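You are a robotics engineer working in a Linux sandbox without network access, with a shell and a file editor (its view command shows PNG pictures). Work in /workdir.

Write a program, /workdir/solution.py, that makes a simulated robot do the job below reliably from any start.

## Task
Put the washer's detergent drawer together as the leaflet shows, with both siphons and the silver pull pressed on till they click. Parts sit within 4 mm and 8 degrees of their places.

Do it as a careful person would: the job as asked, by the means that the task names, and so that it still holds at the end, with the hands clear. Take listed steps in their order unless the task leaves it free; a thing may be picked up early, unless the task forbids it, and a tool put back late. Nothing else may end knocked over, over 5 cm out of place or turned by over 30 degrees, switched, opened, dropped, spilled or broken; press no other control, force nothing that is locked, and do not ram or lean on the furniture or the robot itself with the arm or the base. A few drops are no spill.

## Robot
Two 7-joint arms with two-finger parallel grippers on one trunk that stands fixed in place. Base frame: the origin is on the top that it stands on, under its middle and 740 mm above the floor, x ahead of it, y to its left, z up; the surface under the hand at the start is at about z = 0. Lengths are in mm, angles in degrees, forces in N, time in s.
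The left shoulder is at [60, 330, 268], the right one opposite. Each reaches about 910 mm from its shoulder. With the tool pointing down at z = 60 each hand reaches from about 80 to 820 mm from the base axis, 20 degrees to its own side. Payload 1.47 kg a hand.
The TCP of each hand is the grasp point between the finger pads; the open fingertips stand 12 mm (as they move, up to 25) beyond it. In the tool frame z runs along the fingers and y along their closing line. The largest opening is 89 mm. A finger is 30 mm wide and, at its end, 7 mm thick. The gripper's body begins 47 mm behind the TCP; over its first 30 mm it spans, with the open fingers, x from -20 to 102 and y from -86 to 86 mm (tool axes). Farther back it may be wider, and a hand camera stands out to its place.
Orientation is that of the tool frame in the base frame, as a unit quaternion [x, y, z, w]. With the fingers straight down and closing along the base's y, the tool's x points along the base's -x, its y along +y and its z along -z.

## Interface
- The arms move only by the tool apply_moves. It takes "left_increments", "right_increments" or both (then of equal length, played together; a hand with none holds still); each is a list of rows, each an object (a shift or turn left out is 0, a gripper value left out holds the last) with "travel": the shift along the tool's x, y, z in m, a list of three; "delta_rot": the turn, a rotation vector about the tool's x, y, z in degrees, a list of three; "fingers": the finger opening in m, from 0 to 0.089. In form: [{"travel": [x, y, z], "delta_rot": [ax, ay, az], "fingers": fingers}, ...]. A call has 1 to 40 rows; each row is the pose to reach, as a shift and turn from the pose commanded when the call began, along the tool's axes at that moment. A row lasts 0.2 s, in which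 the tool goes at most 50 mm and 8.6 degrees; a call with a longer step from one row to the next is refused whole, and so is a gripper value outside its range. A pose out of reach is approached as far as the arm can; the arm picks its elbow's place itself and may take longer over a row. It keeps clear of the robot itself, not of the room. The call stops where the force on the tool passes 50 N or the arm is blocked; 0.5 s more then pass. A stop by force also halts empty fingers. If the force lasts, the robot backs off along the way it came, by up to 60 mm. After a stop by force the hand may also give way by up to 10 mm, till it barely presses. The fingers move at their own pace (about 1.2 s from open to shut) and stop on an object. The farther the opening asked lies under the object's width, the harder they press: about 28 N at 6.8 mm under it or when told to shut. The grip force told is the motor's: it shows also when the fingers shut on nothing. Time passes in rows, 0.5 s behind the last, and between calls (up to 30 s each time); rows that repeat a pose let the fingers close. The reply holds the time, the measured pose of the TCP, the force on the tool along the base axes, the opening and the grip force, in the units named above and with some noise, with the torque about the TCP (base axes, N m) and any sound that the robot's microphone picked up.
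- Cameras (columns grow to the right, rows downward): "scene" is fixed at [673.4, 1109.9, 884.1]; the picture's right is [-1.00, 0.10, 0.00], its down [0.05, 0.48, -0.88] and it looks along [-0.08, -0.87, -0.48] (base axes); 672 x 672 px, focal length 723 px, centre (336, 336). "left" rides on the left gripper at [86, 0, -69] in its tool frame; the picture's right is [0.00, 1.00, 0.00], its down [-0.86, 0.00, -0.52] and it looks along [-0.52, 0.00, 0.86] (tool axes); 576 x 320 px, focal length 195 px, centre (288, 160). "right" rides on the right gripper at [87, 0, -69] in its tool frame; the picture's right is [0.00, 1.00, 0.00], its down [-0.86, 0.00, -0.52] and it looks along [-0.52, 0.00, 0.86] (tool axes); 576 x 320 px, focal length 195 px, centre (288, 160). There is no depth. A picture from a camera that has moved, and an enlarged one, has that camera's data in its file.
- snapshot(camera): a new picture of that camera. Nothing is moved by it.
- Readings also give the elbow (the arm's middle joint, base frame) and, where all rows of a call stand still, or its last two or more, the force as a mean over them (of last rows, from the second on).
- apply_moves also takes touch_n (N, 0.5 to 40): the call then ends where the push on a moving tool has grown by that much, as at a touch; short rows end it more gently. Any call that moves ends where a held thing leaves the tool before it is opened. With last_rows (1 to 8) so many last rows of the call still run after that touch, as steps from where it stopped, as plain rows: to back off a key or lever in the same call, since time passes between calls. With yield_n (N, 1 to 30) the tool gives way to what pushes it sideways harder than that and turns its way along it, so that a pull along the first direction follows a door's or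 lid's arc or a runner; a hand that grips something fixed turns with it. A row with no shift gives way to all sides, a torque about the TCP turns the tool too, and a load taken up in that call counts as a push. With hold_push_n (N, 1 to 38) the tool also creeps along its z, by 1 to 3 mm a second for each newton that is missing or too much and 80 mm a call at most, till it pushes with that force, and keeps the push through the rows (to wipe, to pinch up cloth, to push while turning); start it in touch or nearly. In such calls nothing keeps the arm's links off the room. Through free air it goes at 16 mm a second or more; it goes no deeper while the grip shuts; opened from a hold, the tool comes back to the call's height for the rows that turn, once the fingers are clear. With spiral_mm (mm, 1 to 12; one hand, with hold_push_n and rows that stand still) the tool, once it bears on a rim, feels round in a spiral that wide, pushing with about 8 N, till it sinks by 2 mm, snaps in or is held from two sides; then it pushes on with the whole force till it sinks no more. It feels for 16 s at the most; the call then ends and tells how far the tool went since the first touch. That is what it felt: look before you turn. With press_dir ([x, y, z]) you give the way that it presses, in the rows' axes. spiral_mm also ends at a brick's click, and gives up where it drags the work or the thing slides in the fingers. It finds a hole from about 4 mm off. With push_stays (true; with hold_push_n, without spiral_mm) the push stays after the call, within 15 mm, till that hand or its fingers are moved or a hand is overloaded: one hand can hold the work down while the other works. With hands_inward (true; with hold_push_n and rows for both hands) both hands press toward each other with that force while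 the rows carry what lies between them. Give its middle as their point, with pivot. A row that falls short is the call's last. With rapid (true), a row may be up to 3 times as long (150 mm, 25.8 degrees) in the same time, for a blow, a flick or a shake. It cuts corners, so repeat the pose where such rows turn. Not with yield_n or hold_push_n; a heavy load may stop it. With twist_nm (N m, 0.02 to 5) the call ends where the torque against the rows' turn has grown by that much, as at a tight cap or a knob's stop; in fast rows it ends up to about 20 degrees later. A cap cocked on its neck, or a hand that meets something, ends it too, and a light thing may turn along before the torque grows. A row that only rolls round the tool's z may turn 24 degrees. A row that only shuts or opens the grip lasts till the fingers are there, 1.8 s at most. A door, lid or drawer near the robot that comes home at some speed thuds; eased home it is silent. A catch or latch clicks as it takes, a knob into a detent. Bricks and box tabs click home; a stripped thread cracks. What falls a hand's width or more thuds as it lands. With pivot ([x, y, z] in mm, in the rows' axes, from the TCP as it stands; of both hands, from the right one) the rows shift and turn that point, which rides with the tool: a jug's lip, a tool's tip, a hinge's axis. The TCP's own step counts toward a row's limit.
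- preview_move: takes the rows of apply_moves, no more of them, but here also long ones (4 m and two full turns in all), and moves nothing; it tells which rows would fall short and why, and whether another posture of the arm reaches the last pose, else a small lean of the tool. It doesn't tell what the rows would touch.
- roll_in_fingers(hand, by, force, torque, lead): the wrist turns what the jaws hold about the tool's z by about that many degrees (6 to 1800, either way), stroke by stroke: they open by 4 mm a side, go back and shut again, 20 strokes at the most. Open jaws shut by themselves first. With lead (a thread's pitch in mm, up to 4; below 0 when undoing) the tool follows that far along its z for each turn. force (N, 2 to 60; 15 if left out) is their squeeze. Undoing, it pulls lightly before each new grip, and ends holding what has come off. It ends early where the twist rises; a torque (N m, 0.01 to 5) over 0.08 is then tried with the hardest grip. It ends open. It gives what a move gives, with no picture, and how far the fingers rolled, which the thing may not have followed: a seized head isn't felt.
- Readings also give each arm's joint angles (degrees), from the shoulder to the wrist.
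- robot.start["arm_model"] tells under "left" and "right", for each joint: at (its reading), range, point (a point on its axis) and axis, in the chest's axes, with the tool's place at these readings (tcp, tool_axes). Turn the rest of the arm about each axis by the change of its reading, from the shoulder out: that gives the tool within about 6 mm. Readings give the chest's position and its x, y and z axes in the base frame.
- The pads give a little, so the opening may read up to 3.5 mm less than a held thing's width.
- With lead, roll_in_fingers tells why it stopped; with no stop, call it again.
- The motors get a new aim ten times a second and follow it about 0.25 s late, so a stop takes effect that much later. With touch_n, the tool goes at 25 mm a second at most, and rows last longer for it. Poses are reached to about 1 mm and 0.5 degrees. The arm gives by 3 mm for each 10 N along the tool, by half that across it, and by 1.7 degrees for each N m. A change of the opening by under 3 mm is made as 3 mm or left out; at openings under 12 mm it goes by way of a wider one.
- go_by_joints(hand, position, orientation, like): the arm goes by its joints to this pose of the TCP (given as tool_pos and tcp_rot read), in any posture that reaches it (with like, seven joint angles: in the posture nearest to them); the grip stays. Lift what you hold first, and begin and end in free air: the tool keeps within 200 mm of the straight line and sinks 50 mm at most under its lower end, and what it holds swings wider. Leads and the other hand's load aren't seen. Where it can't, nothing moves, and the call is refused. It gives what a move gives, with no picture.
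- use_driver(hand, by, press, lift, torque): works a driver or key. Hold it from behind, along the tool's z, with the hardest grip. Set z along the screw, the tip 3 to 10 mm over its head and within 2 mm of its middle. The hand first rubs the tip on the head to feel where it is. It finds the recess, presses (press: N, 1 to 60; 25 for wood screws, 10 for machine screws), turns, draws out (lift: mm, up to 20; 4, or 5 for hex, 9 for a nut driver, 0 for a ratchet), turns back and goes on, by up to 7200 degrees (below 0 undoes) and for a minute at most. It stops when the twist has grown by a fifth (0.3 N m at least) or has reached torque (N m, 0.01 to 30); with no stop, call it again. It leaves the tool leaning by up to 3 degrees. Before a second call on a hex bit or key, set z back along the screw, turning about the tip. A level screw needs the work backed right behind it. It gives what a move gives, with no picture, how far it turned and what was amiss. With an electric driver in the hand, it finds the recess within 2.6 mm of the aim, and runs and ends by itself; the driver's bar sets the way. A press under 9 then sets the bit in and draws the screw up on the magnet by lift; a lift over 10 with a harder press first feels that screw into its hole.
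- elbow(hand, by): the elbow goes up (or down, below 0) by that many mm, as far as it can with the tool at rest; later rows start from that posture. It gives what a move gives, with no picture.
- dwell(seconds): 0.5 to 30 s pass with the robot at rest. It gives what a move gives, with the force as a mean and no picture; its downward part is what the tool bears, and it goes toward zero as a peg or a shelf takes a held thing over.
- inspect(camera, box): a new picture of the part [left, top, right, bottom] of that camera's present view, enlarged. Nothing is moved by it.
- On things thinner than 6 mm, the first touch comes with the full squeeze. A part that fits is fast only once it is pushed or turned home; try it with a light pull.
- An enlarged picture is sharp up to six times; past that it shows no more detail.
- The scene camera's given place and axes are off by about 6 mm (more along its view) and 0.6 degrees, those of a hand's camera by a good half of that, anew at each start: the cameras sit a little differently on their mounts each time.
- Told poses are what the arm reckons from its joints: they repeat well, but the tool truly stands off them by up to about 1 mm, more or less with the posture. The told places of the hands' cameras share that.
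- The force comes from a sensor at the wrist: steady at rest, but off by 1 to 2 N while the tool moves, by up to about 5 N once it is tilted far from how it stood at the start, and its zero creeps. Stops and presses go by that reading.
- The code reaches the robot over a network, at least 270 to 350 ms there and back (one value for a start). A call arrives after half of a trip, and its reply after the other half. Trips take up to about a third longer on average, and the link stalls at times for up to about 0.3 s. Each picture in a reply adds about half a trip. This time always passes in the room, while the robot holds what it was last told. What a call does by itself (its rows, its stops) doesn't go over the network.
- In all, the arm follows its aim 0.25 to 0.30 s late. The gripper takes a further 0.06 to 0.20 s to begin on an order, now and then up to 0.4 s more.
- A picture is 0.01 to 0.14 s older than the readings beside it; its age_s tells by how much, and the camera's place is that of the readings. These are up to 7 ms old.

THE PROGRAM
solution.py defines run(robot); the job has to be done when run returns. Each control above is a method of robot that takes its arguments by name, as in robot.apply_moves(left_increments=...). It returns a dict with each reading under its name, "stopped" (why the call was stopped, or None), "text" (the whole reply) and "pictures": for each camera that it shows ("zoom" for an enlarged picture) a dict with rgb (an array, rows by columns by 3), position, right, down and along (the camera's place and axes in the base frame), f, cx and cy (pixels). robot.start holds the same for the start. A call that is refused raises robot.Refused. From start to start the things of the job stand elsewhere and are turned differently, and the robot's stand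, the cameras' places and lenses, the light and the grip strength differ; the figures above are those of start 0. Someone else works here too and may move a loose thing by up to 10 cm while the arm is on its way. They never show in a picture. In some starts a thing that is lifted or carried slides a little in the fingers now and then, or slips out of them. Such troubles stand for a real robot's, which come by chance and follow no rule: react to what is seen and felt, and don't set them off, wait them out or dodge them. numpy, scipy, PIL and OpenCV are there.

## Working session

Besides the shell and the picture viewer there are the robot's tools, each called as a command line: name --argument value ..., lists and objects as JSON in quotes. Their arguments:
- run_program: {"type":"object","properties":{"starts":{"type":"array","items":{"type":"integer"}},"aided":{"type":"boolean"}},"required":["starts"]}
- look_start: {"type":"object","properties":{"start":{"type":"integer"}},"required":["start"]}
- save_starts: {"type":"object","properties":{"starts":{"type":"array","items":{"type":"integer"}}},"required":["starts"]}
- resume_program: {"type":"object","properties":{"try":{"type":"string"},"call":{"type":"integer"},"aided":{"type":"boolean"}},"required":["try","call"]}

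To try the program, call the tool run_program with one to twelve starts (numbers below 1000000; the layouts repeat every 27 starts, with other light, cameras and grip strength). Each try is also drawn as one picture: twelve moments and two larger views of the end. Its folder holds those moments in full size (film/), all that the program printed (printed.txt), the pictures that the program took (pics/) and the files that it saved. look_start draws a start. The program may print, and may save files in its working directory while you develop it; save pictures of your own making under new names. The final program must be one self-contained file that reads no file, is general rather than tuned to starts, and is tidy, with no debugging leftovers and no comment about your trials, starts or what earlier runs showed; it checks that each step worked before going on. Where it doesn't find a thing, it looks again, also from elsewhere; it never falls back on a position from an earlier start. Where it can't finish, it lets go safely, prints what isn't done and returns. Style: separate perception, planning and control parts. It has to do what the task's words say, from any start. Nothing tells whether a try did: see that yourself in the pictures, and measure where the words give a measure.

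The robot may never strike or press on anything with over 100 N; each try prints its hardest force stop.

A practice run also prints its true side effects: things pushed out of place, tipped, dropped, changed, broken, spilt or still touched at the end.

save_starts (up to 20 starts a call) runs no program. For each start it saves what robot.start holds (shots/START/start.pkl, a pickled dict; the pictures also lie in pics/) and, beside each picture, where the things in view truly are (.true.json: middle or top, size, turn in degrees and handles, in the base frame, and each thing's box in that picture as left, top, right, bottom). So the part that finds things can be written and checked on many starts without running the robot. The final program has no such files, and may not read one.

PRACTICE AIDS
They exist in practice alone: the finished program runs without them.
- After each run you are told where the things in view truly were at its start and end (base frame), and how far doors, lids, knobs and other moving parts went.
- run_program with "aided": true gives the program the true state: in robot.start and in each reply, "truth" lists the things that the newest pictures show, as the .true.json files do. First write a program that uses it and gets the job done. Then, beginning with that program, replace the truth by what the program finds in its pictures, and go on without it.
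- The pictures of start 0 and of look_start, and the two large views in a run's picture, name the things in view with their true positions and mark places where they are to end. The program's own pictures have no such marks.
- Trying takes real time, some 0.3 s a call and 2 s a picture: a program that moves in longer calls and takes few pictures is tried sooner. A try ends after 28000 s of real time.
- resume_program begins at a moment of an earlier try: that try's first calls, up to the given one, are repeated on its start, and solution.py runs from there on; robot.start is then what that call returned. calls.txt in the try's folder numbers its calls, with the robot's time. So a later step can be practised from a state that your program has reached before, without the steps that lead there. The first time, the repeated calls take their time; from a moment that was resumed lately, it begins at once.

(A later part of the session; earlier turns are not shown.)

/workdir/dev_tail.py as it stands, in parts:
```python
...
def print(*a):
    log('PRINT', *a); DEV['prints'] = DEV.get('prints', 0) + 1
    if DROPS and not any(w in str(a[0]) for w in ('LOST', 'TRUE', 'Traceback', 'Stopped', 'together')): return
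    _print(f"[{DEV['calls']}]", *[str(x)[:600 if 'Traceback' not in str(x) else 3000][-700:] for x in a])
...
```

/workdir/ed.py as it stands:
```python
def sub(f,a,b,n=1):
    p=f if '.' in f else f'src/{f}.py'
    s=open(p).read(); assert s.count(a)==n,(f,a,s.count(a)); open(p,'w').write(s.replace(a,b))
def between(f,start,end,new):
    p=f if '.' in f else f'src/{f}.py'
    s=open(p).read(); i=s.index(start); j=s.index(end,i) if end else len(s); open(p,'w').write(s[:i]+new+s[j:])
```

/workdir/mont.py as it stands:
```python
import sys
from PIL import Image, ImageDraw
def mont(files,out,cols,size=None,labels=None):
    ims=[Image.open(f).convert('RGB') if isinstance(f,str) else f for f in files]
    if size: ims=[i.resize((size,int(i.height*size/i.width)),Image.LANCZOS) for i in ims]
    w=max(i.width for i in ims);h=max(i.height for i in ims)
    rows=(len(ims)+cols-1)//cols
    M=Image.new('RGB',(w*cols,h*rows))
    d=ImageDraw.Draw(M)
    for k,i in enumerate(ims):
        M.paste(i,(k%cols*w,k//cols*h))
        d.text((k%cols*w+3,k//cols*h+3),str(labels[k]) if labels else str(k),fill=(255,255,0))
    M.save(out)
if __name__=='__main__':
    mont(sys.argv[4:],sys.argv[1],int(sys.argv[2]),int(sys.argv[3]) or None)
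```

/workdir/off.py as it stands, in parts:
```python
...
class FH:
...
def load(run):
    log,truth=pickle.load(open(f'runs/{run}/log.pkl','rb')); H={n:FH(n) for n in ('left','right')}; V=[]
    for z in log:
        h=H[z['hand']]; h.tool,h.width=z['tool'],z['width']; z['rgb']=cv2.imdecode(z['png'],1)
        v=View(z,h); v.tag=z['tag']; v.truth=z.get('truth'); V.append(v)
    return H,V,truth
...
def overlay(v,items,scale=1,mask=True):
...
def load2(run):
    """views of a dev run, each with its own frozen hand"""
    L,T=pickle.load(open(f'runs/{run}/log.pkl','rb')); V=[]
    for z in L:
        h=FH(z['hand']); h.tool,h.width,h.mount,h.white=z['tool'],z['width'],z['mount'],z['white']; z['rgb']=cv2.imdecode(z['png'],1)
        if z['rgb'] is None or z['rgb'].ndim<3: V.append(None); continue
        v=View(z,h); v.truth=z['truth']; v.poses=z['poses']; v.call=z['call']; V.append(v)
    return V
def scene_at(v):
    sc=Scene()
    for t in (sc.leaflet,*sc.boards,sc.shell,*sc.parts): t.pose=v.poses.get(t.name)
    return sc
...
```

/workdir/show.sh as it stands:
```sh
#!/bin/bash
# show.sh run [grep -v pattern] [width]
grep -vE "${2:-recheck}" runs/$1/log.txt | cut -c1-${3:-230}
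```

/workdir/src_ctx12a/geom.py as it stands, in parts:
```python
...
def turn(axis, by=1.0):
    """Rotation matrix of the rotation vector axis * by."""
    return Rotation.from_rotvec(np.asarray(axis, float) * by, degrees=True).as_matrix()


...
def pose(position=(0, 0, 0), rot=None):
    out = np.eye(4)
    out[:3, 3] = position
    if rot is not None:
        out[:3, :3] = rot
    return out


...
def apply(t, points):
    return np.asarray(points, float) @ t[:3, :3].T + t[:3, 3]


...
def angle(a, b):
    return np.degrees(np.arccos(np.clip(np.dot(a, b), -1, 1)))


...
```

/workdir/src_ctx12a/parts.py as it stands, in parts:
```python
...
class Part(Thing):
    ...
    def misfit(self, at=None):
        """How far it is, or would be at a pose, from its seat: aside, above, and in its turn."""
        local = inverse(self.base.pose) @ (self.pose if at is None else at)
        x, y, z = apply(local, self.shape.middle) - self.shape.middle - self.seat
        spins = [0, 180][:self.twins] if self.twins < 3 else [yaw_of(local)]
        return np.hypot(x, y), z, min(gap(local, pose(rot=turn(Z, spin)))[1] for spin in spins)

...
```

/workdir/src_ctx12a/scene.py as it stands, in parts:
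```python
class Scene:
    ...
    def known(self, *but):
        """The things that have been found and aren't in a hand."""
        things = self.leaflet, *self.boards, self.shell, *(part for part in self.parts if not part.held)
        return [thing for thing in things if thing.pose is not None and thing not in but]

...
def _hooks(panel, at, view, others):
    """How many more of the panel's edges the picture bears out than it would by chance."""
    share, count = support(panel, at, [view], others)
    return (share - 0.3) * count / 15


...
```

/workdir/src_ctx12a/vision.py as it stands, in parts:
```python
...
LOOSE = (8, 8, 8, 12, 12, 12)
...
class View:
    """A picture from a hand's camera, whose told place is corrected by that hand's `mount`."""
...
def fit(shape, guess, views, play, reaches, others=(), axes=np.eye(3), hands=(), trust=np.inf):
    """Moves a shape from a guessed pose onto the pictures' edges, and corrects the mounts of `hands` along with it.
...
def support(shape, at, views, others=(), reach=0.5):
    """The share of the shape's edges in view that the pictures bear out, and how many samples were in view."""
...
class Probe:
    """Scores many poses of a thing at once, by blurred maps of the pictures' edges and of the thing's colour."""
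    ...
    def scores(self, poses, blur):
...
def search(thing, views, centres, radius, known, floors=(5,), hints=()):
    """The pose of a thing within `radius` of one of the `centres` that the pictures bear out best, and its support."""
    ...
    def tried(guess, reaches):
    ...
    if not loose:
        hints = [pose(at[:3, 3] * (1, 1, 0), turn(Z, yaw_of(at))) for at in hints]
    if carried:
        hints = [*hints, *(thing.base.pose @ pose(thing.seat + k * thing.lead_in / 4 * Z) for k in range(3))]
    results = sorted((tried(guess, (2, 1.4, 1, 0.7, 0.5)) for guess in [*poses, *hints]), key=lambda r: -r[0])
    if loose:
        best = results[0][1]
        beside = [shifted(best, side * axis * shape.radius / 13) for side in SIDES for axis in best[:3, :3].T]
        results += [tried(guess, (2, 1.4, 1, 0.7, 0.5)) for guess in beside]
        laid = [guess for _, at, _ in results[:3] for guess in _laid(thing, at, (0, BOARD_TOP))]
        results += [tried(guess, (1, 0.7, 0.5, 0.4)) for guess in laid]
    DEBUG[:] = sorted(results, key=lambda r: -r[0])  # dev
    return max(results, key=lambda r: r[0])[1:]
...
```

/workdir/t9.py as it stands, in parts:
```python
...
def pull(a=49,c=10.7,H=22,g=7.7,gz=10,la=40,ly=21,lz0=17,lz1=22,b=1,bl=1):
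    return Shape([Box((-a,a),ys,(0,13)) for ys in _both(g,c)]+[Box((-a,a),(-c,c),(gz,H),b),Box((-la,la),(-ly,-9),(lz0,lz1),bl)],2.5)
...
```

```bash
cd /workdir; ./show.sh 036_start1008 'recheck|settled|in view' 200 | sed -n '/CHECKPOINT silver/,$p' | head -120
```

```text
[537 v177 1005s] CHECKPOINT silver pull real 1217s
[546 v180 1020s] find silver pull 38 0.71 [2.32 2.28 2.28 2.26] |T d=[-0.8 -1.4 1.1] tilt 1/0 dyaw -0.2
[548 v182 1020s] plan right to seat cost 6.4 grip 0.2 w32 pick tilt 8 camup True open 48 c1.6 | place tilt 8 open 48 drop 0 c4.5
[552 v183 1035s] confirm silver pull 0.79 [ 0.13 0.69 0.38 -0.08 -0.09 0.14] |T d=[-0.7 -0.8 1.5] tilt 1/0 dyaw -0.0
[555 v183 1042s] down [ 0.47 -0.13 -0.87 -0.15 -0.2 -0.22]
[556 v183 1044s] shut 31.90 [0.7 0.3 0.3]
[558 v184 1046s] held 0.70 31.90 [ 0.15 -0.07 0.01 -0.05 -0.28 0.08] |T d=[-0.6 -0.7 1. ] tilt 1/0 dyaw -0.4
[564 v184 1056s] DROP silver pull swing [-22.12 85.22 132.18]
[564 v184 1056s] PRINT The silver pull: dev drop.
[571 v187 1065s] find silver pull 38 0.64 [1.94 1.94 1.94 1.68] |T d=[-1.6 8.6 -0.3] tilt 179/180 dyaw 179.9
[573 v189 1065s] plan right PASS cost 15.6 grip 2.5 w22 pick tilt 7 open 38 c1.3 skims False
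[577 v190 1108s] confirm silver pull 0.65 [ 0.49 0.22 0.38 -0.06 0.14 0.03] |T d=[-1.1 8.8 0.1] tilt 179/180 dyaw 179.9
[579 v190 1113s] down [ 0.45 -0.1 0.24 -0.16 0.1 0.13]
[580 v190 1115s] shut 22.10 [0.5 0.4 0.6]
[582 v191 1117s] held 0.60 22.10 [ 0.25 0.26 -0.48 -0. 0.01 -0.03] |T d=[-0.9 9.6 1.2] tilt 179/180 dyaw 179.8
[582 v191 1117s] meeting [480.49 -21.91 189.18] [0.06 1. 0.03] [ 0.06 -1. 0.03] 31.60 0.00 11.68
[585 v191 1125s] NEAR LEAFLET go_by_joints right 2.57 [ 4.6 23.7 -1.5 111.5 62. 87.5 69.4]
[587 v192 1127s] held 0.56 22.10 [ 0.12 -0.17 -0.56 -0.04 -0.07 -0.04] |T d=[ 3.7 -1.3 -9.9] tilt 91/92 dyaw 179.6
[591 v193 1138s] offered silver pull 0.61 [ 0.38 1.36 -0.04 0.07 0.48 -0.9 ] |T d=[ 4.2 0.1 -9.9] tilt 91/92 dyaw 178.6
[593 v193 1143s] over [ 0.41 -10.91 0.72 -0.13 -0.24 0.05] [-0.2 0.7 0.6]
[595 v193 1148s] PRINT The silver pull: the other hand's fingers met something.
[612 v196 1179s] find shell 130 0.64 [1.69 1.69 1.39 0.95] |T d=[-0.5 -0.7 0. ] tilt 0/0 dyaw -0.3
[628 v201 1209s] find front panel 38 0.64 [2.33 2.32 2.32 2.32] |T d=[-0.8 0.9 -0.6] tilt 0/0 dyaw -0.3
[628 v201 1209s] mark front panel [14.17 10.78]
[631 v204 1209s] held 0.62 22.10 [ 0.29 1.08 0.72 0.14 -0.18 0.11] |T d=[8.7 3. 0. ] tilt 173/173 dyaw 179.8
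[631 v204 1209s] meeting [480.6 -21.34 189.27] [0.06 1. 0.03] [ 0.06 -1. 0.03] 31.60 0.00 11.55
[638 v205 1231s] held 0.64 22.10 [-0.06 -0.59 0.12 -0. -0.22 -0.03] |T d=[ 4.1 -1.6 -10.2] tilt 92/92 dyaw 179.8
[642 v206 1242s] offered silver pull 0.60 [ 0.94 3.15 0.48 -0.41 0.45 0.21] |T d=[ 4.9 1.6 -9.8] tilt 92/92 dyaw -179.8
[644 v206 1247s] over [-0.07 -9.06 0.03 -0.05 -0.01 -0.19] [-0.1 0.4 0.6]
[646 v206 1251s] PRINT The silver pull: the other hand's fingers met something.
[662 v209 1280s] find shell 130 0.66 [1.78 1.78 0.83 0.69] |T d=[-0.7 -0.7 0. ] tilt 0/0 dyaw -0.3
[676 v214 1304s] find front panel 38 0.64 [2.33 2.33 2.33 2.33] |T d=[-0.8 1.1 -0.7] tilt 0/0 dyaw -0.3
[676 v214 1304s] mark front panel [13.93 10.53]
[679 v217 1304s] held 0.61 22.10 [0.42 1.22 0.98 0.23 0.12 0.33] |T d=[8.7 3.5 0.6] tilt 173/173 dyaw 179.7
[679 v217 1304s] meeting [485.82 -21.39 161.25] [ 0.06 1. -0.02] [ 0.06 -1. -0.02] 31.60 0.00 11.72
[687 v218 1327s] held 0.59 22.10 [ 0.28 0.72 -0.47 0.03 -0.05 0.14] |T d=[-3.6 -1.4 -9.3] tilt 89/90 dyaw 179.8
[691 v219 1338s] offered silver pull 0.55 [ 0.28 1.74 -1.13 -0.72 -0.08 -1.02] |T d=[ -3.2 0.3 -11.5] tilt 90/90 dyaw 178.6
[693 v219 1343s] over [ 0.06 -10.88 0.11 0. 0.07 0.06] [0.4 0. 0.2]
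[695 v219 1348s] PRINT The silver pull: the other hand's fingers met something.
[695 v219 1348s] PRINT LOST silver pull [454.00 -2.00 176.00]
[701 v220 1358s] held 0.55 22.10 [ 0.79 1.61 2.28 0.17 0.24 -0.18] |T d=[ 1.1 8.5 -1.4] tilt 180/179 dyaw -179.7
[704 v220 1373s] set down [-0.52 -0.57 0.53 0.17 0.18 -0.11] [0.3 0.3 0.7]
[717 v224 1393s] find shell 20 0.66 [1.91 1.91 1.08 0.98] |T d=[-0.6 -0.9 0. ] tilt 0/0 dyaw -0.3
[717 v224 1393s] FINAL pink siphon True 0.67 [0.75 0.32 1.66]
[717 v224 1393s] FINAL blue siphon True 0.64 [0.38 0.41 1.25]
[717 v224 1393s] FINAL release catch True 0.69 [0.28 0.49 0.52]
[717 v224 1393s] FINAL orange flap True 0.71 [0.36 0.16 0.60]
[717 v224 1393s] FINAL teal flap True 0.78 [0.62 0.07 1.01]
[717 v224 1393s] FINAL dark sieve True 0.67 [1.11 -0.55 0.25]
[717 v224 1393s] FINAL slotted cover True 0.73 [0.05 0.32 0.85]
[717 v224 1393s] FINAL gel cup True 0.72 [0.27 0.81 0.35]
[717 v224 1393s] FINAL front panel True 0.70 [0.36 0.91 1.12]
[717 v224 1393s] FINAL silver pull False 0.49 [384.39 -36.51 179.96]
[718 v224 1401s] PRINT Not fitted: silver pull.
[718 v224 1401s] PRINT TRUE worst 394.7 mm silver pull, 180 deg; off: [silver pull] real 1723s
[718 v224 1401s] END real 1723s
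```

```bash
cd /workdir; sed -n 130,265p src/parts.py; cat pm.py; cat off.py | head -60
```

```text
    seat: tuple = (0, 0, 0)  # in the frame of its base
    lead_in: float = 0.0  # how far over its seat it begins to engage
    guided: float = 12.0  # how far over its seat it can no longer miss it
    stand_off: tuple = (0, 0, 0)  # where it passes beside its seat on the way down to there
    crown: tuple = None  # where to press it, if not on the middle of its top
    clicks: bool = False
    mark: str = None  # the detail that tells which way round it is, where its outline doesn't
    held: bool = False
    stuck: bool = False
    clicked: bool = False
    fitted: bool = False

    def misfit(self, at=None):
        """How far it is, or would be at a pose, from its seat: aside, above, and in its turn."""
        local = inverse(self.base.pose) @ (self.pose if at is None else at)
        x, y, z = apply(local, self.shape.middle) - self.shape.middle - self.seat
        spins = [0, 180][:self.twins] if self.twins < 3 else [yaw_of(local)]
        return np.hypot(x, y), z, min(gap(local, pose(rot=turn(Z, spin)))[1] for spin in spins)

    def seated(self):
        aside, above, by = self.misfit()
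        return aside < 2.9 and abs(above) < 2.8 and by < 5

    def engaged(self, at=None):
        aside, above, by = self.misfit(at)
        return aside < 4 and -4 < above < max(self.lead_in - 2, 6) and by < 10


def drawer():
    """The shell, the things that stand around it, and the parts in the order of the leaflet."""
    up, lying, over = np.eye(3), turn(X, 90), turn(X, 180)

    def siphon(colour, radius, seat):
        pinches = [Pinch((0, 0, 42), X, 2 * radius + 3.6, 0, (3, 5, 7))]
        pinches += [Pinch((0, 0, z), X, 2 * radius, 2, (3, 5, 7)) for z in (21, 9)] + [Pinch((0, 0, 24), Z, 48, 6)]
        return Part(f"{colour} siphon", _siphon(radius), colour, (up, turn(X, 87), over), 24,
                    pinches=pinches, seat=seat, lead_in=27, guided=20, clicks=True)

    def flap(name, colour, shape, seat):
        half = shape.high[0]
        pinches = [Pinch((0, 0, 46), Y, 3.8), Pinch((0, 0, 26.8), Z, 53.6, 6, (0, 3, 6))]
        pinches += [Pinch((s * (half - 8), 0, z), Y, 3.8, 4) for s in SIDES for z in (46, 8)]
        pinches += [Pinch((0, 0, z), X, 2 * half, cost, (0, 3, 6)) for z, cost in ((45, 5), (27, 6), (9, 7))]
        return Part(name, shape, colour, (up, lying, turn(Y, 90)), 2, pinches=pinches, seat=seat, lead_in=36,
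                    mark="ribs")

    catch_pinches = [Pinch((x, 0, 42), Y, 16, abs(x) / 4) for x in (0, -8, 8)]
    catch_pinches += [Pinch((0, y, 42), X, 26, 1 + abs(y) / 2) for y in (0, -4, 4)]
    catch_pinches += [Pinch((0, 0, z), axis, width, 5) for z in (20, 8) for axis, width in ((X, 21.2), (Y, 11.5))]
    catch_pinches += [Pinch((x, 0, 24), Z, 48, 7) for x in (0, -6, 6)]
    cup_pinches = [Pinch((0, 0, z), axis, width, cost + 4 * (z < 40)) for z in (40, 12)
                   for axis, width, cost in ((Y, 50, 0), (X, 61, 1))]
    cup_pinches += [Pinch((0, s * 23.5, 41), Y, 3, 3) for s in SIDES] + [Pinch((s * 29, 0, 41), X, 3, 4) for s in SIDES]
    panel_pinches = [Pinch((x, -7, 50), Y, 14, abs(x) / 12) for x in (0, -25, 25)]
    panel_pinches += [Pinch((s * 72.6, -7, 64), X, 44.8, 7, (-4, -2, 0, 3)) for s in SIDES]
    panel_pinches += [Pinch((x, -7, 29), Z, 58, 6 + abs(x) / 12) for x in (0, -25, 25)]
    panel_pinches += [Pinch((s * 72, -7, 35), Z, 70, 12) for s in SIDES]
    pull_pinches = [Pinch((0, -5, 19.5), Y, 31.6, 0, (6, 9, 12)), Pinch((0, -17.5, 19.5), X, 80, 12, (1, 2.5, 4))]
    for x in (0, -36, 36):
        pull_pinches += [Pinch((x, y, 11), Z, 22, cost + abs(x) / 100) for y, cost in ((-6, 1), (7, 3))]
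        pull_pinches += [Pinch((x, 0, 5), Y, 21.6, 2 + abs(x) / 100)]
    parts = [
        siphon("pink", 10.8, (60, 55, 8)),
        siphon("blue", 8.8, (10, 78, 8)),
        Part("release catch", _catch(), "green", (up, turn(X, 87), turn(Y, 86), over), 2, seat=(10, 25, 4), lead_in=28,
             pinches=catch_pinches),
        flap("orange flap", "orange", _flap(21), (60, -25, 4)),
        flap("teal flap", "teal", _flap(31), (-50, 2, 4)),
        flap("dark sieve", "dark", _sieve(), (-50, 70, 4)),
        Part("slotted cover", _cover(), "yellow", (up, turn(Y, 25), turn(Y, 138)), 2, seat=(10, -58, 33),
             lead_in=7, guided=3,
             pinches=[Pinch((0, 0, 16), X, 6), Pinch((0, 0, 13), Y, 32, 4), Pinch((0, 0, 2), X, 48.6, 8),
                      *(Pinch((x, 0, 2), Y, 85, 9) for x in (0, -15, 15))]),
        Part("gel cup", _cup(), "purple", (up, lying, turn(Y, 90), over), 2, seat=(-50, -58, 4), lead_in=36,
             pinches=cup_pinches, mark="rim"),
        Part("front panel", _panel(), "white", (up, lying, turn(X, -90)), seat=(0, -114.9, 1), lead_in=20,
             stand_off=(0, -3.5, 0), crown=(0, -7, 58), pinches=panel_pinches, mark="hooks"),
        Part("silver pull", _pull(), "silver", (up, turn(X, -90), turn(X, 55), over), seat=(0, -7, 48), lead_in=22,
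             guided=6, pinches=pull_pinches, clicks=True)]
    insert_rails = [(-50, -85 + s * 4.5, 15, 2, 22) for s in SIDES] + [(50, y, 25, 3, 16) for y in (50, 100)]
    panel_rails = [(x, -75 + s * 4.5, 20, 2, 22) for x in (-50, 50) for s in SIDES]
    panel_rails += [(0, y, 50, 2.5, 22) for y in (85, 105)]
    around = [Thing("leaflet", _leaflet(), "white"), Thing("insert board", _board(100, insert_rails), "wood"),
              Thing("panel board", _board(105, panel_rails), "wood")]
    shell = Thing("shell", _shell(), "white")
    for part in parts:
        part.board = around[2 if part.colour in ("teal", "dark", "white", "silver") else 1]
        part.base = parts[-2] if part is parts[-1] else shell
    return shell, around, parts


CAMERA = pose((86, 0, -69), np.c_[Y, (-0.857, 0, -0.516), (-0.516, 0, 0.857)])
FULL_OPENING = 89.0
NARROW = 14  # the opening at which the fingers hide least


def fingertip(width):
    """How far the fingertips stand beyond the tool point at this opening."""
    return 24.6 - 55 + np.sqrt(55 ** 2 - (width / 2 - 9.5) ** 2)


def finger_solids(width):
    half, tip, solids = width / 2, fingertip(width), []
    for x, y0, y1, z0, z1 in ((15, 0, 7, 0, 39), (7.5, 6, 12, 9, 40), (13, 2, 17, 39, 54), (13, -4, 45, 54, 82)):
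        solids += [Box((-x, x), ys, (tip - z1, tip - z0)) for ys in _both(half + y0, half + y1)]
    return solids


def finger_links(width):
    """What else of the gripper shows in its own camera."""
    half, tip = width / 2, fingertip(width)
    links = [Box((-11, 11), ys, (max(tip - 70, -50), tip - 45)) for ys in _both(half - 4, half + 36)]
    return links + [Box((10, 31), (-55, 55), (-50, -45))]


@functools.cache
def gripper_shape(width):
    return Shape(finger_solids(width)[:6] + finger_links(width))


def hand_solids(width):
    """The gripper, its camera and the wrist, in the tool frame."""
    return finger_solids(width) + [
        Box((-23, 31), (-55, 55), (-150, -45)), Box((-62, -23), (-21, 21), (-129, -76)),
        Box((69, 116), (-19, 19), (-104, -60)), Box((31, 90), (-15, 15), (-128, -84)), Rod(0, 0, 48, (-260, -140))]


@functools.cache
def hand_shape(width):
    return Shape(hand_solids(width))


@functools.cache
def hand_skin(width, tips_only=False):
    solids = hand_solids(width)[:4 if tips_only else None]
    return np.vstack([solid.skin(4.0 if k < 4 else 10.0) for k, solid in enumerate(solids)])
"""pm.py run id,id,... [cols] [size]"""
import sys,glob
from mont import mont
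ids=sys.argv[2].split(',')
fs=[glob.glob(f'runs/{sys.argv[1]}/pics/{int(i):03d}_*.png')[0] for i in ids]
mont(fs,'pics/m.png',int(sys.argv[3]) if len(sys.argv)>3 else 3,int(sys.argv[4]) if len(sys.argv)>4 else 500,ids)
import pickle,sys,os,time,glob
import numpy as np
np.set_printoptions(precision=2,suppress=True,linewidth=220)
for f in 'geom parts vision scene kin room grasp hand look job'.split():
    if os.path.exists(f'src/{f}.py'): exec(compile(open(f'src/{f}.py').read(),f'src/{f}.py','exec'))
class FakeRobot:
    def __init__(s,n): s.start=pickle.load(open(f'shots/{n}/start.pkl','rb'))
from PIL import Image, ImageDraw
from mont import mont
class FH:
    def __init__(s,n): s.name=n; s.mount=np.eye(4); s.white=np.float32([0.02,-0.07]); s.part=None; s.other=None
def load(run):
    log,truth=pickle.load(open(f'runs/{run}/log.pkl','rb')); H={n:FH(n) for n in ('left','right')}; V=[]
    for z in log:
        h=H[z['hand']]; h.tool,h.width=z['tool'],z['width']; z['rgb']=cv2.imdecode(z['png'],1)
        v=View(z,h); v.tag=z['tag']; v.truth=z.get('truth'); V.append(v)
    return H,V,truth
TN={'shell':'detergent drawer shell','leaflet':'detergent drawer leaflet','front panel':'drawer front panel','silver pull':'silver drawer pull'}
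def tn(t): return TN.get(t.name,t.name)
def overlay(v,items,scale=1,mask=True):
    im=v.rgb.copy()
    if mask: im[~v.clear]=im[~v.clear]//2+np.uint8([0,0,100])
    im=cv2.resize(im,None,fx=scale,fy=scale,interpolation=cv2.INTER_CUBIC)
    for shape,T in items:
        if T is None: continue
        P,t,o,outl,idx=shape.visible_edges(apply(inverse(T),v.camera[:3,3]))
        for u,ol in zip((v.project(apply(T,P))+.5)*scale-.5,outl):
            if abs(u).max()<5000: cv2.circle(im,tuple(int(x) for x in np.round(u*16)),12,(255,0,0) if ol else (0,255,255),-1,cv2.LINE_AA,4)
    return Image.fromarray(im)

def err(t,at,T):
    c=apply(at,t.shape.middle); tr=T[tn(t)]
    tilt=np.degrees(np.arccos(np.clip(at[2,2],-1,1)))
    dy=(yaw_of(at)-tr['yaw']+180/t.twins)%(360/t.twins)-180/t.twins
    return f"d={np.linalg.norm(c-tr['centre']):5.1f} dz={c[2]-tr['centre'][2]:4.1f} tilt {tilt:4.0f}/{tr['tilt']:3.0f} dyaw {dy:5.1f}"
def whiten(H,V,shell):
    for h in H.values():
        h.white=np.median(np.vstack([v.chroma()[v.silhouette(shell.shape.solids,shell.pose,0)&v.clear] for v in V if v.hand is h and v.tag.startswith('shell')]),axis=0)

def log(*a): print(*a)
def truth(*a): return ''
def load2(run):
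    """views of a dev run, each with its own frozen hand"""
    L,T=pickle.load(open(f'runs/{run}/log.pkl','rb')); V=[]
    for z in L:
        h=FH(z['hand']); h.tool,h.width,h.mount,h.white=z['tool'],z['width'],z['mount'],z['white']; z['rgb']=cv2.imdecode(z['png'],1)
        if z['rgb'] is None or z['rgb'].ndim<3: V.append(None); continue
        v=View(z,h); v.truth=z['truth']; v.poses=z['poses']; v.call=z['call']; V.append(v)
    return V
def scene_at(v):
    sc=Scene()
    for t in (sc.leaflet,*sc.boards,sc.shell,*sc.parts): t.pose=v.poses.get(t.name)
    return sc
def show(V,ids,cols=3,size=500,out='pics/m.png',only=None):
    ims=[]
    for i in ids:
        sc=scene_at(V[i]); ims.append(overlay(V[i],[(t.shape,t.pose) for t in sc.known() if only is None or any(o in t.name for o in only)],mask=False))
    mont(ims,out,cols,size,ids)
```

```bash
cd /workdir; python pm.py 036_start1008 185,186,187,190,191,193 3 500
```

```text
Traceback (most recent call last):
  File "/workdir/pm.py", line 5, in <module>
    fs=[glob.glob(f'runs/{sys.argv[1]}/pics/{int(i):03d}_*.png')[0] for i in ids]
        ~~~~~~~~~~~~~~~~~~~~~~~~~~~~~~~~~~~~~~~~~~~~~~~~~~~~~~~~^^^
IndexError: list index out of range
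```

```bash
cd /workdir; export OMP_NUM_THREADS=1 OPENBLAS_NUM_THREADS=1; sed -n 60,128p src/parts.py; python - <<'E'
exec(open('off.py').read())
V=load2('036_start1008')
ims=[Image.fromarray(V[i].rgb) for i in (185,186,187)]
P=V[189].poses['silver pull']; sc=scene_at(V[189]); pull=sc.parts[-1]
ims+=[overlay(V[i],[(pull.shape,P)],mask=False) for i in (185,186,187)]
mont(ims,'pics/m.png',3,560,list(range(6)))
E
```

```text
def _catch():
    return Shape(_tube((10.6, 5.75), (7.6, 2.75), (0, 36), 0.3) + [Box((-13, 13), (-8, 8), (36, 48), 1.4)], 2.0)


def _cup():
    return Shape(_tube((30.5, 25), (27.5, 22), (4, 48), (1, 1, 4.3)) + [Box((-30.5, 30.5), (-25, 25), (0, 9), 4.3)])


def _cover():
    return Shape([Box((-24.3, 24.3), (-42.5, 42.5), (0, 4)), Box((-3, 3), (-16, 16), (4, 22), 1.0)], 2.5)


def _panel():
    """Its back face lies in y = 0, with the hooks behind it."""
    solids = [Box((-95, 95), (-14, 0), (0, 58), 1.0)]
    solids += [Box(xs, (-14, 0), (55, 70), 1.0) for xs in _both(50.2, 95)]
    for xs in _both(61, 81):
        solids += [Box(xs, (0, 7.7), (40, 45), 0.5), Box(xs, (4.2, 7.7), (20, 41), 0.5)]
    return Shape(solids, pale=True)


def _pull():
    """A channel that opens downward, with its lip toward -y."""
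    legs = [Box((-49, 49), ys, (0, 12)) for ys in _both(7.8, 10.8)]
    return Shape(legs + [Box((-49, 49), (-10.8, 10.8), (10, 22), 1.5), Box((-40, 40), (-20.8, -9), (17, 22), 1.5)], 2.5)


@dataclass(eq=False)
class Pinch:
    """Two opposite faces to hold a part by: a spot midway between them, their normal and their distance."""
    spot: tuple
    axis: np.ndarray
    width: float
    cost: float = 0.0
    depths: tuple = (2, 4, 6)  # how far the fingertips may go past the spot


@dataclass(eq=False)
class Thing:
    name: str
    shape: Shape
    colour: str
    rests: tuple = (np.eye(3),)  # the ways that it can lie, the handiest first
    twins: int = 1  # it looks the same at so many turns about its z
    pose: np.ndarray = None
    tried: list = field(default_factory=list)  # the tool poses at which it was to be taken so far
    ghosts: list = field(default_factory=list)  # where it seemed to be from afar, but wasn't seen from close by

    @property
    def middle(self):
        return apply(self.pose, self.shape.middle)

    @property
    def carried(self):
        return bool(self.tried)

    def eased(self, at):
        """The rotation of a pose, eased into the nearest way that the thing can lie."""
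        spins = np.linspace(0, 360, self.twins if self.twins < 3 else 120, endpoint=False)
        ups = [at[:3, :3] @ turn(Z, spin) @ rest[2] for rest in self.rests for spin in spins]
        up = max(ups, key=lambda v: v[2])
        return turn(unit(cross(up, Z)), angle(up, Z)) @ at[:3, :3]


@dataclass(eq=False)
class Part(Thing):
    pinches: list = field(default_factory=list)
    board: Thing = None  # on or near which it is laid out
```

View /workdir/pics/m.png

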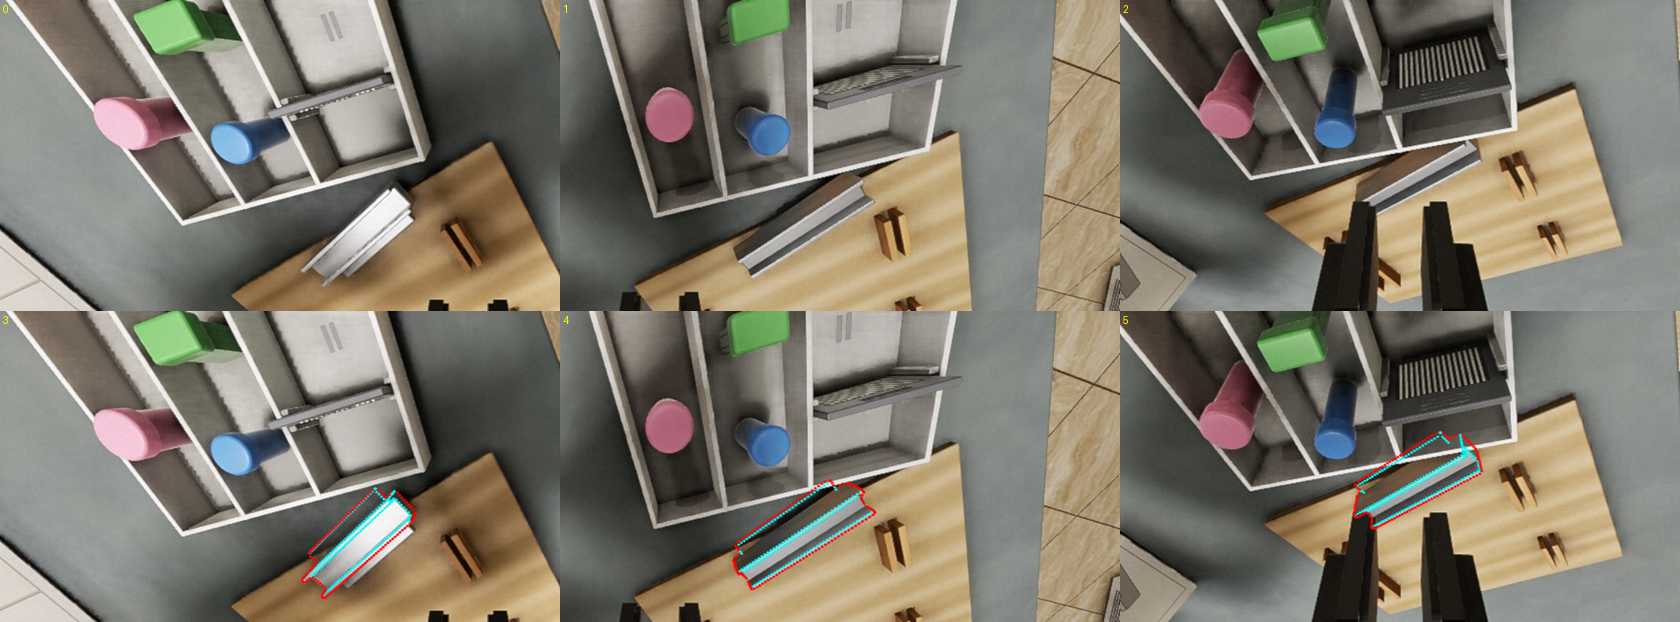

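```bash
cd /workdir; export OMP_NUM_THREADS=1 OPENBLAS_NUM_THREADS=1; cat t58b.py; ls runs | tr '\n' ' '; du -sh runs; df -h /workdir | tail -1; grep -h "find silver pull 38" runs/0[23]*/log.txt | awk '{print $8, $(NF-2), $NF}' | sort | awk '$1>0.5' | wc -l
```

```text
import os
exec(open("off.py").read().replace("src/",os.environ.get("SRC","src")+"/"))
def build(c):
    V=[]
    for z in c['views']:
        h=FH(z['hand']); h.tool,h.width,h.mount,h.white=z['tool'],z['width'],z['mount'],z['white']; z['rgb']=cv2.imdecode(z['png'],1); v=View(z,h); v.poses=z['poses']; V.append(v)
    sc=scene_at(V[-1]); p=next(p for p in sc.parts if p.name==c['name']); p.tried=[np.eye(4)]
    return V,sc,p
if __name__=='__main__':
  cases=[c for c in pickle.load(open('sets/fallen.pkl','rb')) if sys.argv[1] in c['name'] and str(c['rad']) in sys.argv[2].split(',')]
  for c in cases[int(sys.argv[3])::2] if len(sys.argv)>3 else cases:
    V,sc,p=build(c); tm=apply(c['true'],p.shape.middle); rad=c['rad']; centre=p.middle if rad<200 else [t.middle for t in (*sc.boards,sc.shell)]
    if rad<200 and np.linalg.norm((tm-p.middle)[:2])>rad: continue
    t0=time.time(); at,sh=search(p,V,centre,rad,sc.known(p),(4,40) if rad<200 else (4,),[p.pose]); t1=time.time()-t0
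    pr=Probe(p,V,sc.known(p)); tt=fit(p.shape,c['true'],V,LOOSE,(1,0.7,0.5),sc.known(p)); s,n=support(p.shape,tt,V,sc.known(p))
    err=np.linalg.norm(apply(at,p.shape.middle)-tm); blur=float(np.clip(p.shape.radius/7,4,14))
    print(c['run'],c['name'],rad,c['ids'][0],'OK ' if err<6 else 'BAD',f"share {sh:.2f} rank {DEBUG[0][0]:.2f} tilt {angle(at[:3,2],Z):.0f} probe {pr.scores(at[None],1.5)[0]:.2f}/{pr.scores(at[None],blur)[0]:.2f} | true tilt {angle(tt[:3,2],Z):.0f} z {tm[2]:.0f} share {s:.2f} n {n:.0f} probe {pr.scores(tt[None],1.5)[0]:.2f}/{pr.scores(tt[None],blur)[0]:.2f} rank {(s+pr.scores(tt[None],1.5)[0])*(n+1)**.1:.2f} {t1:.0f}s",flush=True)
002_start1 004_start1 005_start1 006_start1 007_start1 008_start1 009_start1 009_start2 010_start1 011_start1 012_start1 012_start20 013_start0 013_start17 013_start2 013_start20 014_start1 014_start3 015_start1 016_start1 016_start3 017_start0 017_start13 017_start17 017_start2 017_start20 017_start25 017_start6 017_start9 018_start13 018_start17 018_start19 018_start20 018_start24 018_start6 018_start8 018_start9 019_start10 019_start11 019_start24 019_start4 019_start5 019_start7 020_start24 021_start11 021_start12 021_start14 021_start16 021_start29 021_start33 021_start36 021_start44 021_start46 021_start47 022_start15 022_start18 022_start21 022_start22 022_start23 022_start26 022_start31 022_start35 022_start47 022_start51 023_start101 023_start28 023_start30 023_start37 023_start40 023_start47 023_start51 023_start52 023_start54 023_start56 023_start74 023_start78 024_start28 024_start30 024_start40 024_start47 024_start51 024_start52 024_start54 024_start74 024_start78 025_start105 025_start110 025_start118 025_start128 025_start40 025_start47 025_start51 025_start87 025_start98 026_start27 026_start29 026_start32 026_start33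 026_start36 026_start41 026_start44 026_start46 027_start1000 027_start1001 027_start1002 027_start1003 027_start1004 027_start1005 027_start1006 027_start1007 027_start1008 028_start1003 028_start1004 028_start1007 028_start1008 029_start14 029_start3 030_start1009 030_start1010 030_start1011 030_start1012 030_start1013 030_start1014 030_start1015 030_start1016 030_start1017 030_start1018 031_start1019 031_start1020 031_start1021 031_start1022 031_start1023 031_start1024 031_start1025 031_start1026 031_start1030 031_start1031 032_start1019 033_start1022 035_start1004 035_start1011 035_start1015 035_start1019 035_start1022 035_start1024 036_start1004 036_start1008 036_start1019 036_start1022 tmp 15G	runs
/dev/vda        252G   17G   65G  21% /
136
```

```bash
cd /workdir; export OMP_NUM_THREADS=1 OPENBLAS_NUM_THREADS=1; cat > t74.py <<'E'
# which side is the pull's lip? all logged close finds of the pull
import re
exec(open('off.py').read())
def log(*a): pass
runs=[r for r in sorted(glob.glob('runs/0[23]*')) if os.path.exists(r+'/log.pkl') and os.path.exists(r+'/log.txt')]
for r in runs[int(sys.argv[1])::2]:
    hits=[(int(m[1]),float(m[2]),m[0]) for m in re.finditer(r'v(\d+) \d+s\] find silver pull 38 (\S+) .*',open(r+'/log.txt').read()) if float(m[2])>0.5]
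    if not hits: continue
    L,T=pickle.load(open(r+'/log.pkl','rb'))
    def view(z):
        h=FH(z['hand']); h.tool,h.width,h.mount,h.white=z['tool'],z['width'],z['mount'],z['white']; z['rgb']=cv2.imdecode(z['png'],1); v=View(z,h); v.poses=z['poses']; return v
    for i,sh,line in hits:
        if i+1>=len(L) or 'poses' not in L[i]: continue
        V=[view(L[k]) for k in (i-2,i-1,i)]; sc=scene_at(view(L[i+1])); p=sc.parts[-1]; tr=L[i]['truth'].get('silver drawer pull')
        if p.pose is None or not tr: continue
        others=sc.known(p); at=p.pose
        alt=fit(p.shape,at@pose(rot=turn(Z,180)),V,LOOSE,(1,0.7,0.5),others)
        e=[np.linalg.norm(apply(w,p.shape.middle)-tr['centre']) for w in (at,alt)]
        s=[sum(_hooks(p.shape,w,v,others) for v in V) for w in (at,alt)]
        pr=Probe(p,V,others)
        print(r[5:],i,f"tilt {angle(at[:3,2],Z):3.0f} err {e[0]:5.1f} {e[1]:5.1f} mark {s[0]:5.1f} {s[1]:5.1f} diff {s[0]-s[1]:5.1f} share",*(f"{support(p.shape,w,V,others)[0]:.2f}" for w in (at,alt)),'probe',*(f"{pr.scores(w[None],1.5)[0]:.2f}" for w in (at,alt)),flush=True)
E
(python t74.py 0 > o0.txt & python t74.py 1 > o1.txt; wait); cat o0.txt o1.txt | sort -k12 -n | head -50; cat o0.txt o1.txt | wc -l; cat o0.txt o1.txt | awk '$6>4'
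```

```text
025_start47 673 tilt  90 err 1111.7 1103.5 mark   3.6   7.8 diff  -4.2 share 0.42 0.57 probe 0.25 0.18
036_start1008 187 tilt 179 err   8.8   1.0 mark  11.7  14.7 diff  -3.1 share 0.64 0.75 probe 0.38 0.46
025_start47 204 tilt  51 err 1128.4 1131.4 mark  -5.1  -4.0 diff  -1.1 share 0.13 0.16 probe 0.00 -0.00
026_start46 286 tilt  90 err   1.5   9.2 mark  16.5  16.7 diff  -0.2 share 0.76 0.82 probe 0.56 0.46
035_start1004 247 tilt   3 err   3.7  12.5 mark   0.4   0.4 diff  -0.0 share 0.71 0.71 probe 0.05 0.05
025_start47 668 tilt  90 err 1111.7 1104.7 mark   8.9   7.7 diff   1.1 share 0.60 0.62 probe 0.29 0.27
021_start29 48 tilt  88 err   2.0  11.6 mark  10.2   8.7 diff   1.5 share 0.64 0.64 probe 0.51 0.35
021_start46 161 tilt  91 err   1.4   8.5 mark  15.6  14.1 diff   1.5 share 0.73 0.83 probe 0.56 0.46
026_start29 388 tilt  90 err   1.2   8.7 mark   9.8   8.2 diff   1.6 share 0.60 0.58 probe 0.47 0.38
021_start29 179 tilt  88 err   2.0  10.7 mark   8.6   6.9 diff   1.7 share 0.58 0.55 probe 0.48 0.36
021_start29 185 tilt  91 err   1.8  10.7 mark  15.6  13.9 diff   1.7 share 0.75 0.75 probe 0.57 0.45
024_start52 164 tilt   3 err   1.1   9.5 mark  10.6   8.5 diff   2.1 share 0.76 0.67 probe 0.33 0.23
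025_start110 185 tilt   1 err   1.0  10.4 mark   9.2   6.9 diff   2.4 share 0.67 0.58 probe 0.31 0.18
036_start1004 200 tilt   1 err   1.5  11.4 mark   7.8   5.4 diff   2.4 share 0.68 0.52 probe 0.38 0.23
036_start1004 209 tilt   3 err   0.7   9.9 mark  10.9   8.5 diff   2.4 share 0.78 0.64 probe 0.31 0.22
026_start33 24 tilt  89 err   0.8  10.4 mark  14.9  12.3 diff   2.5 share 0.73 0.70 probe 0.54 0.39
025_start87 176 tilt   2 err   1.0  11.2 mark  10.8   8.2 diff   2.6 share 0.71 0.61 probe 0.27 0.17
026_start46 298 tilt   1 err   0.9  10.9 mark   9.2   6.6 diff   2.7 share 0.68 0.57 probe 0.19 0.11
035_start1004 241 tilt   5 err 227.9 236.9 mark   4.2   1.5 diff   2.7 share 0.52 0.38 probe 0.09 0.08
021_start33 169 tilt  91 err   1.5   8.1 mark  13.0  10.2 diff   2.8 share 0.77 0.70 probe 0.48 0.41
023_start56 172 tilt  89 err   0.3  11.0 mark  12.9  10.0 diff   2.9 share 0.69 0.65 probe 0.53 0.38
026_start27 350 tilt  66 err   6.9   7.6 mark   8.5   5.5 diff   2.9 share 0.60 0.51 probe 0.48 0.46
026_start44 350 tilt   2 err   1.3  10.8 mark  10.0   7.1 diff   2.9 share 0.70 0.58 probe 0.25 0.16
021_start33 24 tilt  89 err   1.1   9.7 mark  13.5  10.5 diff   3.0 share 0.71 0.66 probe 0.51 0.41
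025_start105 168 tilt  53 err   1.5   9.9 mark  13.1  10.2 diff   3.0 share 0.74 0.61 probe 0.47 0.34
026_start29 395 tilt 154 err   3.0   9.6 mark  16.4  13.3 diff   3.1 share 0.74 0.72 probe 0.49 0.45
021_start16 145 tilt   0 err   1.4   9.6 mark   9.3   6.1 diff   3.2 share 0.74 0.56 probe 0.44 0.32
021_start14 216 tilt   7 err   4.0  11.2 mark   8.8   5.4 diff   3.4 share 0.64 0.55 probe 0.30 0.20
022_start26 34 tilt   1 err   2.4  11.1 mark   8.5   5.1 diff   3.4 share 0.61 0.49 probe 0.49 0.32
025_start47 510 tilt   3 err 1122.4 1126.1 mark   1.0  -2.4 diff   3.4 share 0.36 0.21 probe 0.27 0.19
021_start12 156 tilt   1 err   2.4  10.2 mark  10.3   6.7 diff   3.6 share 0.68 0.56 probe 0.40 0.31
021_start29 199 tilt  90 err   0.8   9.9 mark  13.7  10.1 diff   3.6 share 0.77 0.73 probe 0.54 0.47
024_start78 153 tilt  55 err   0.5  10.4 mark  15.6  12.0 diff   3.6 share 0.81 0.66 probe 0.48 0.40
021_start16 151 tilt   2 err   1.2  10.6 mark  10.9   7.3 diff   3.7 share 0.77 0.62 probe 0.45 0.34
025_start110 154 tilt  88 err   1.1  10.0 mark  13.7  10.0 diff   3.7 share 0.73 0.66 probe 0.52 0.38
028_start1003 206 tilt   3 err   1.1  10.6 mark  10.9   7.2 diff   3.7 share 0.74 0.58 probe 0.48 0.35
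028_start1003 220 tilt   4 err   0.7   9.7 mark  11.6   7.9 diff   3.7 share 0.76 0.63 probe 0.31 0.20
035_start1024 166 tilt   2 err   1.5  10.8 mark  10.4   6.7 diff   3.7 share 0.70 0.56 probe 0.40 0.30
021_start36 176 tilt   1 err   1.3  11.1 mark  10.0   6.2 diff   3.8 share 0.76 0.53 probe 0.42 0.30
026_start32 250 tilt   2 err   1.3   8.7 mark   7.9   4.0 diff   3.8 share 0.82 0.51 probe 0.50 0.31
022_start51 151 tilt  53 err   1.3  11.0 mark  13.7   9.8 diff   3.9 share 0.75 0.59 probe 0.47 0.38
026_start36 329 tilt   1 err   1.1  11.0 mark  11.7   7.8 diff   3.9 share 0.79 0.61 probe 0.45 0.34
022_start21 180 tilt   1 err   1.2  11.4 mark  11.3   7.3 diff   4.0 share 0.75 0.57 probe 0.49 0.32
028_start1003 24 tilt   0 err   1.1  10.5 mark   9.6   5.7 diff   4.0 share 0.69 0.54 probe 0.45 0.25
025_start47 658 tilt 175 err 1108.1 1111.0 mark   7.4   3.3 diff   4.1 share 0.54 0.42 probe 0.20 0.16
026_start41 452 tilt 180 err   0.3  10.0 mark  18.1  14.1 diff   4.1 share 0.82 0.66 probe 0.46 0.44
028_start1008 161 tilt   1 err   1.2  10.5 mark  10.6   6.4 diff   4.1 share 0.70 0.54 probe 0.44 0.34
025_start51 159 tilt  54 err   0.6  10.3 mark  13.4   9.1 diff   4.2 share 0.74 0.58 probe 0.47 0.39
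026_start33 396 tilt  89 err   1.6   8.6 mark  15.6  11.4 diff   4.2 share 0.74 0.66 probe 0.53 0.42
035_start1024 173 tilt  89 err   2.2   9.8 mark  14.1   9.9 diff   4.2 share 0.90 0.78 probe 0.45 0.47
136
025_start47 204 tilt  51 err 1128.4 1131.4 mark  -5.1  -4.0 diff  -1.1 share 0.13 0.16 probe 0.00 -0.00
025_start47 223 tilt   9 err 1100.5 1107.1 mark   4.6  -0.1 diff   4.7 share 0.76 0.31 probe 0.19 0.07
025_start47 465 tilt   5 err 1115.1 1119.1 mark   3.7  -1.8 diff   5.4 share 0.55 0.23 probe 0.18 0.14
025_start47 470 tilt   2 err 1106.6 1111.5 mark   5.5  -2.2 diff   7.7 share 0.62 0.20 probe 0.29 0.15
025_start47 505 tilt   3 err 1122.4 1127.0 mark   5.0   0.0 diff   5.0 share 0.59 0.31 probe 0.23 0.18
025_start47 510 tilt   3 err 1122.4 1126.1 mark   1.0  -2.4 diff   3.4 share 0.36 0.21 probe 0.27 0.19
025_start47 516 tilt   1 err 1121.4 1126.1 mark   5.3  -2.3 diff   7.7 share 0.61 0.21 probe 0.30 0.16
025_start47 521 tilt   4 err 1117.7 1122.4 mark   5.3  -2.1 diff   7.4 share 0.61 0.22 probe 0.29 0.16
025_start47 658 tilt 175 err 1108.1 1111.0 mark   7.4   3.3 diff   4.1 share 0.54 0.42 probe 0.20 0.16
025_start47 663 tilt   2 err 1113.0 1117.9 mark   5.5  -2.1 diff   7.6 share 0.61 0.21 probe 0.30 0.19
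025_start47 668 tilt  90 err 1111.7 1104.7 mark   8.9   7.7 diff   1.1 share 0.60 0.62 probe 0.29 0.27
025_start47 673 tilt  90 err 1111.7 1103.5 mark   3.6   7.8 diff  -4.2 share 0.42 0.57 probe 0.25 0.18
025_start47 711 tilt 175 err 1111.5 1114.0 mark   7.2   2.8 diff   4.4 share 0.53 0.40 probe 0.23 0.17
026_start27 350 tilt  66 err   6.9   7.6 mark   8.5   5.5 diff   2.9 share 0.60 0.51 probe 0.48 0.46
035_start1004 241 tilt   5 err 227.9 236.9 mark   4.2   1.5 diff   2.7 share 0.52 0.38 probe 0.09 0.08
021_start14 57 tilt   3 err   6.1  13.3 mark   9.0   4.5 diff   4.5 share 0.64 0.47 probe 0.42 0.27
036_start1008 187 tilt 179 err   8.8   1.0 mark  11.7  14.7 diff  -3.1 share 0.64 0.75 probe 0.38 0.46
```

```bash
cd /workdir; export OMP_NUM_THREADS=1 OPENBLAS_NUM_THREADS=1; python - <<'E'
exec(open('ed.py').read())
sub('vision','''        results += [tried(guess, (2, 1.4, 1, 0.7, 0.5)) for guess in beside]
''','''        results += [tried(guess, (2, 1.4, 1, 0.7, 0.5)) for guess in (*beside, best @ pose(rot=turn(Z, 180)))]
''')
E
cat > t75.py <<'E'
# re-run close searches for the pull
import re
exec(open('off.py').read())
def log(*a): pass
runs=[r for r in sorted(glob.glob('runs/0[23]*')) if os.path.exists(r+'/log.pkl') and os.path.exists(r+'/log.txt') and '025_start47' not in r]
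for r in runs[int(sys.argv[1])::2]:
    hits=[(int(m[1]),float(m[2]),m[0]) for m in re.finditer(r'v(\d+) \d+s\] find silver pull 38 (\S+) .*',open(r+'/log.txt').read()) if float(m[2])>0.5 and 'tilt 0/' not in m[0] and 'tilt 1/' not in m[0]]
    if not hits: continue
    L,T=pickle.load(open(r+'/log.pkl','rb'))
    def view(z):
        h=FH(z['hand']); h.tool,h.width,h.mount,h.white=z['tool'],z['width'],z['mount'],z['white']; z['rgb']=cv2.imdecode(z['png'],1); v=View(z,h); v.poses=z['poses']; return v
    for i,sh,line in hits:
        if i+1>=len(L) or 'poses' not in L[i]: continue
        V=[view(L[k]) for k in (i-2,i-1,i)]; sc=scene_at(view(L[i+1])); p=sc.parts[-1]; tr=L[i]['truth'].get('silver drawer pull')
        if p.pose is None or not tr: continue
        others=sc.known(p); at=p.pose; p.tried=[np.eye(4)]*(sc.parts[-2].pose is not None and sc.parts[-2].misfit()[0]<5)
        new,s=search(p,V,p.middle,38,others,(4,40),[at])
        e=[np.linalg.norm(apply(w,p.shape.middle)-tr['centre']) for w in (at,new)]
        print(r[5:],i,f"tilt {angle(at[:3,2],Z):3.0f} err {e[0]:5.1f} {e[1]:5.1f} share {sh:.2f} {s:.2f}",flush=True)
E
(python t75.py 0 > o0.txt & python t75.py 1 > o1.txt; wait); cat o0.txt o1.txt | wc -l; cat o0.txt o1.txt | awk '$6>3 || $7>3'
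```

```text
0Traceback (most recent call last):
  File "/workdir/t75.py", line 16, in <module>
    others=sc.known(p); at=p.pose; p.tried=[np.eye(4)]*(sc.parts[-2].pose is not None and sc.parts[-2].misfit()[0]<5)
                                           ~~~~~~~~~~~^^~~~~~~~~~~~~~~~~~~~~~~~~~~~~~~~~~~~~~~~~~~~~~~~~~~~~~~~~~~~~~
TypeError: can't multiply sequence by non-int of type 'numpy.bool'
Traceback (most recent call last):
  File "/workdir/t75.py", line 16, in <module>
    others=sc.known(p); at=p.pose; p.tried=[np.eye(4)]*(sc.parts[-2].pose is not None and sc.parts[-2].misfit()[0]<5)
                                           ~~~~~~~~~~~^^~~~~~~~~~~~~~~~~~~~~~~~~~~~~~~~~~~~~~~~~~~~~~~~~~~~~~~~~~~~~~
TypeError: can't multiply sequence by non-int of type 'numpy.bool'
```

```bash
cd /workdir; export OMP_NUM_THREADS=1 OPENBLAS_NUM_THREADS=1; sed -i 's/\[np.eye(4)\]\*(sc/[np.eye(4)]*int(sc/' t75.py
(python t75.py 0 > o0.txt & python t75.py 1 > o1.txt; wait); cat o0.txt o1.txt | wc -l; cat o0.txt o1.txt | awk '$6>3 || $7>3'
```

```text
93
022_start18 201 tilt   2 err   2.8   4.1 share 0.65 0.65
036_start1008 187 tilt 179 err   8.8   1.0 share 0.64 0.75
021_start14 57 tilt   3 err   6.1   5.8 share 0.64 0.65
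021_start14 190 tilt   2 err   3.6   3.4 share 0.61 0.60
021_start14 204 tilt   9 err   3.8   3.8 share 0.66 0.66
021_start14 216 tilt   7 err   4.0   4.0 share 0.64 0.64
026_start27 350 tilt  66 err   6.9   1.1 share 0.60 0.66
035_start1004 241 tilt   5 err 227.9 261.2 share 0.52 0.46
035_start1004 247 tilt   3 err   3.7   3.7 share 0.71 0.71
```

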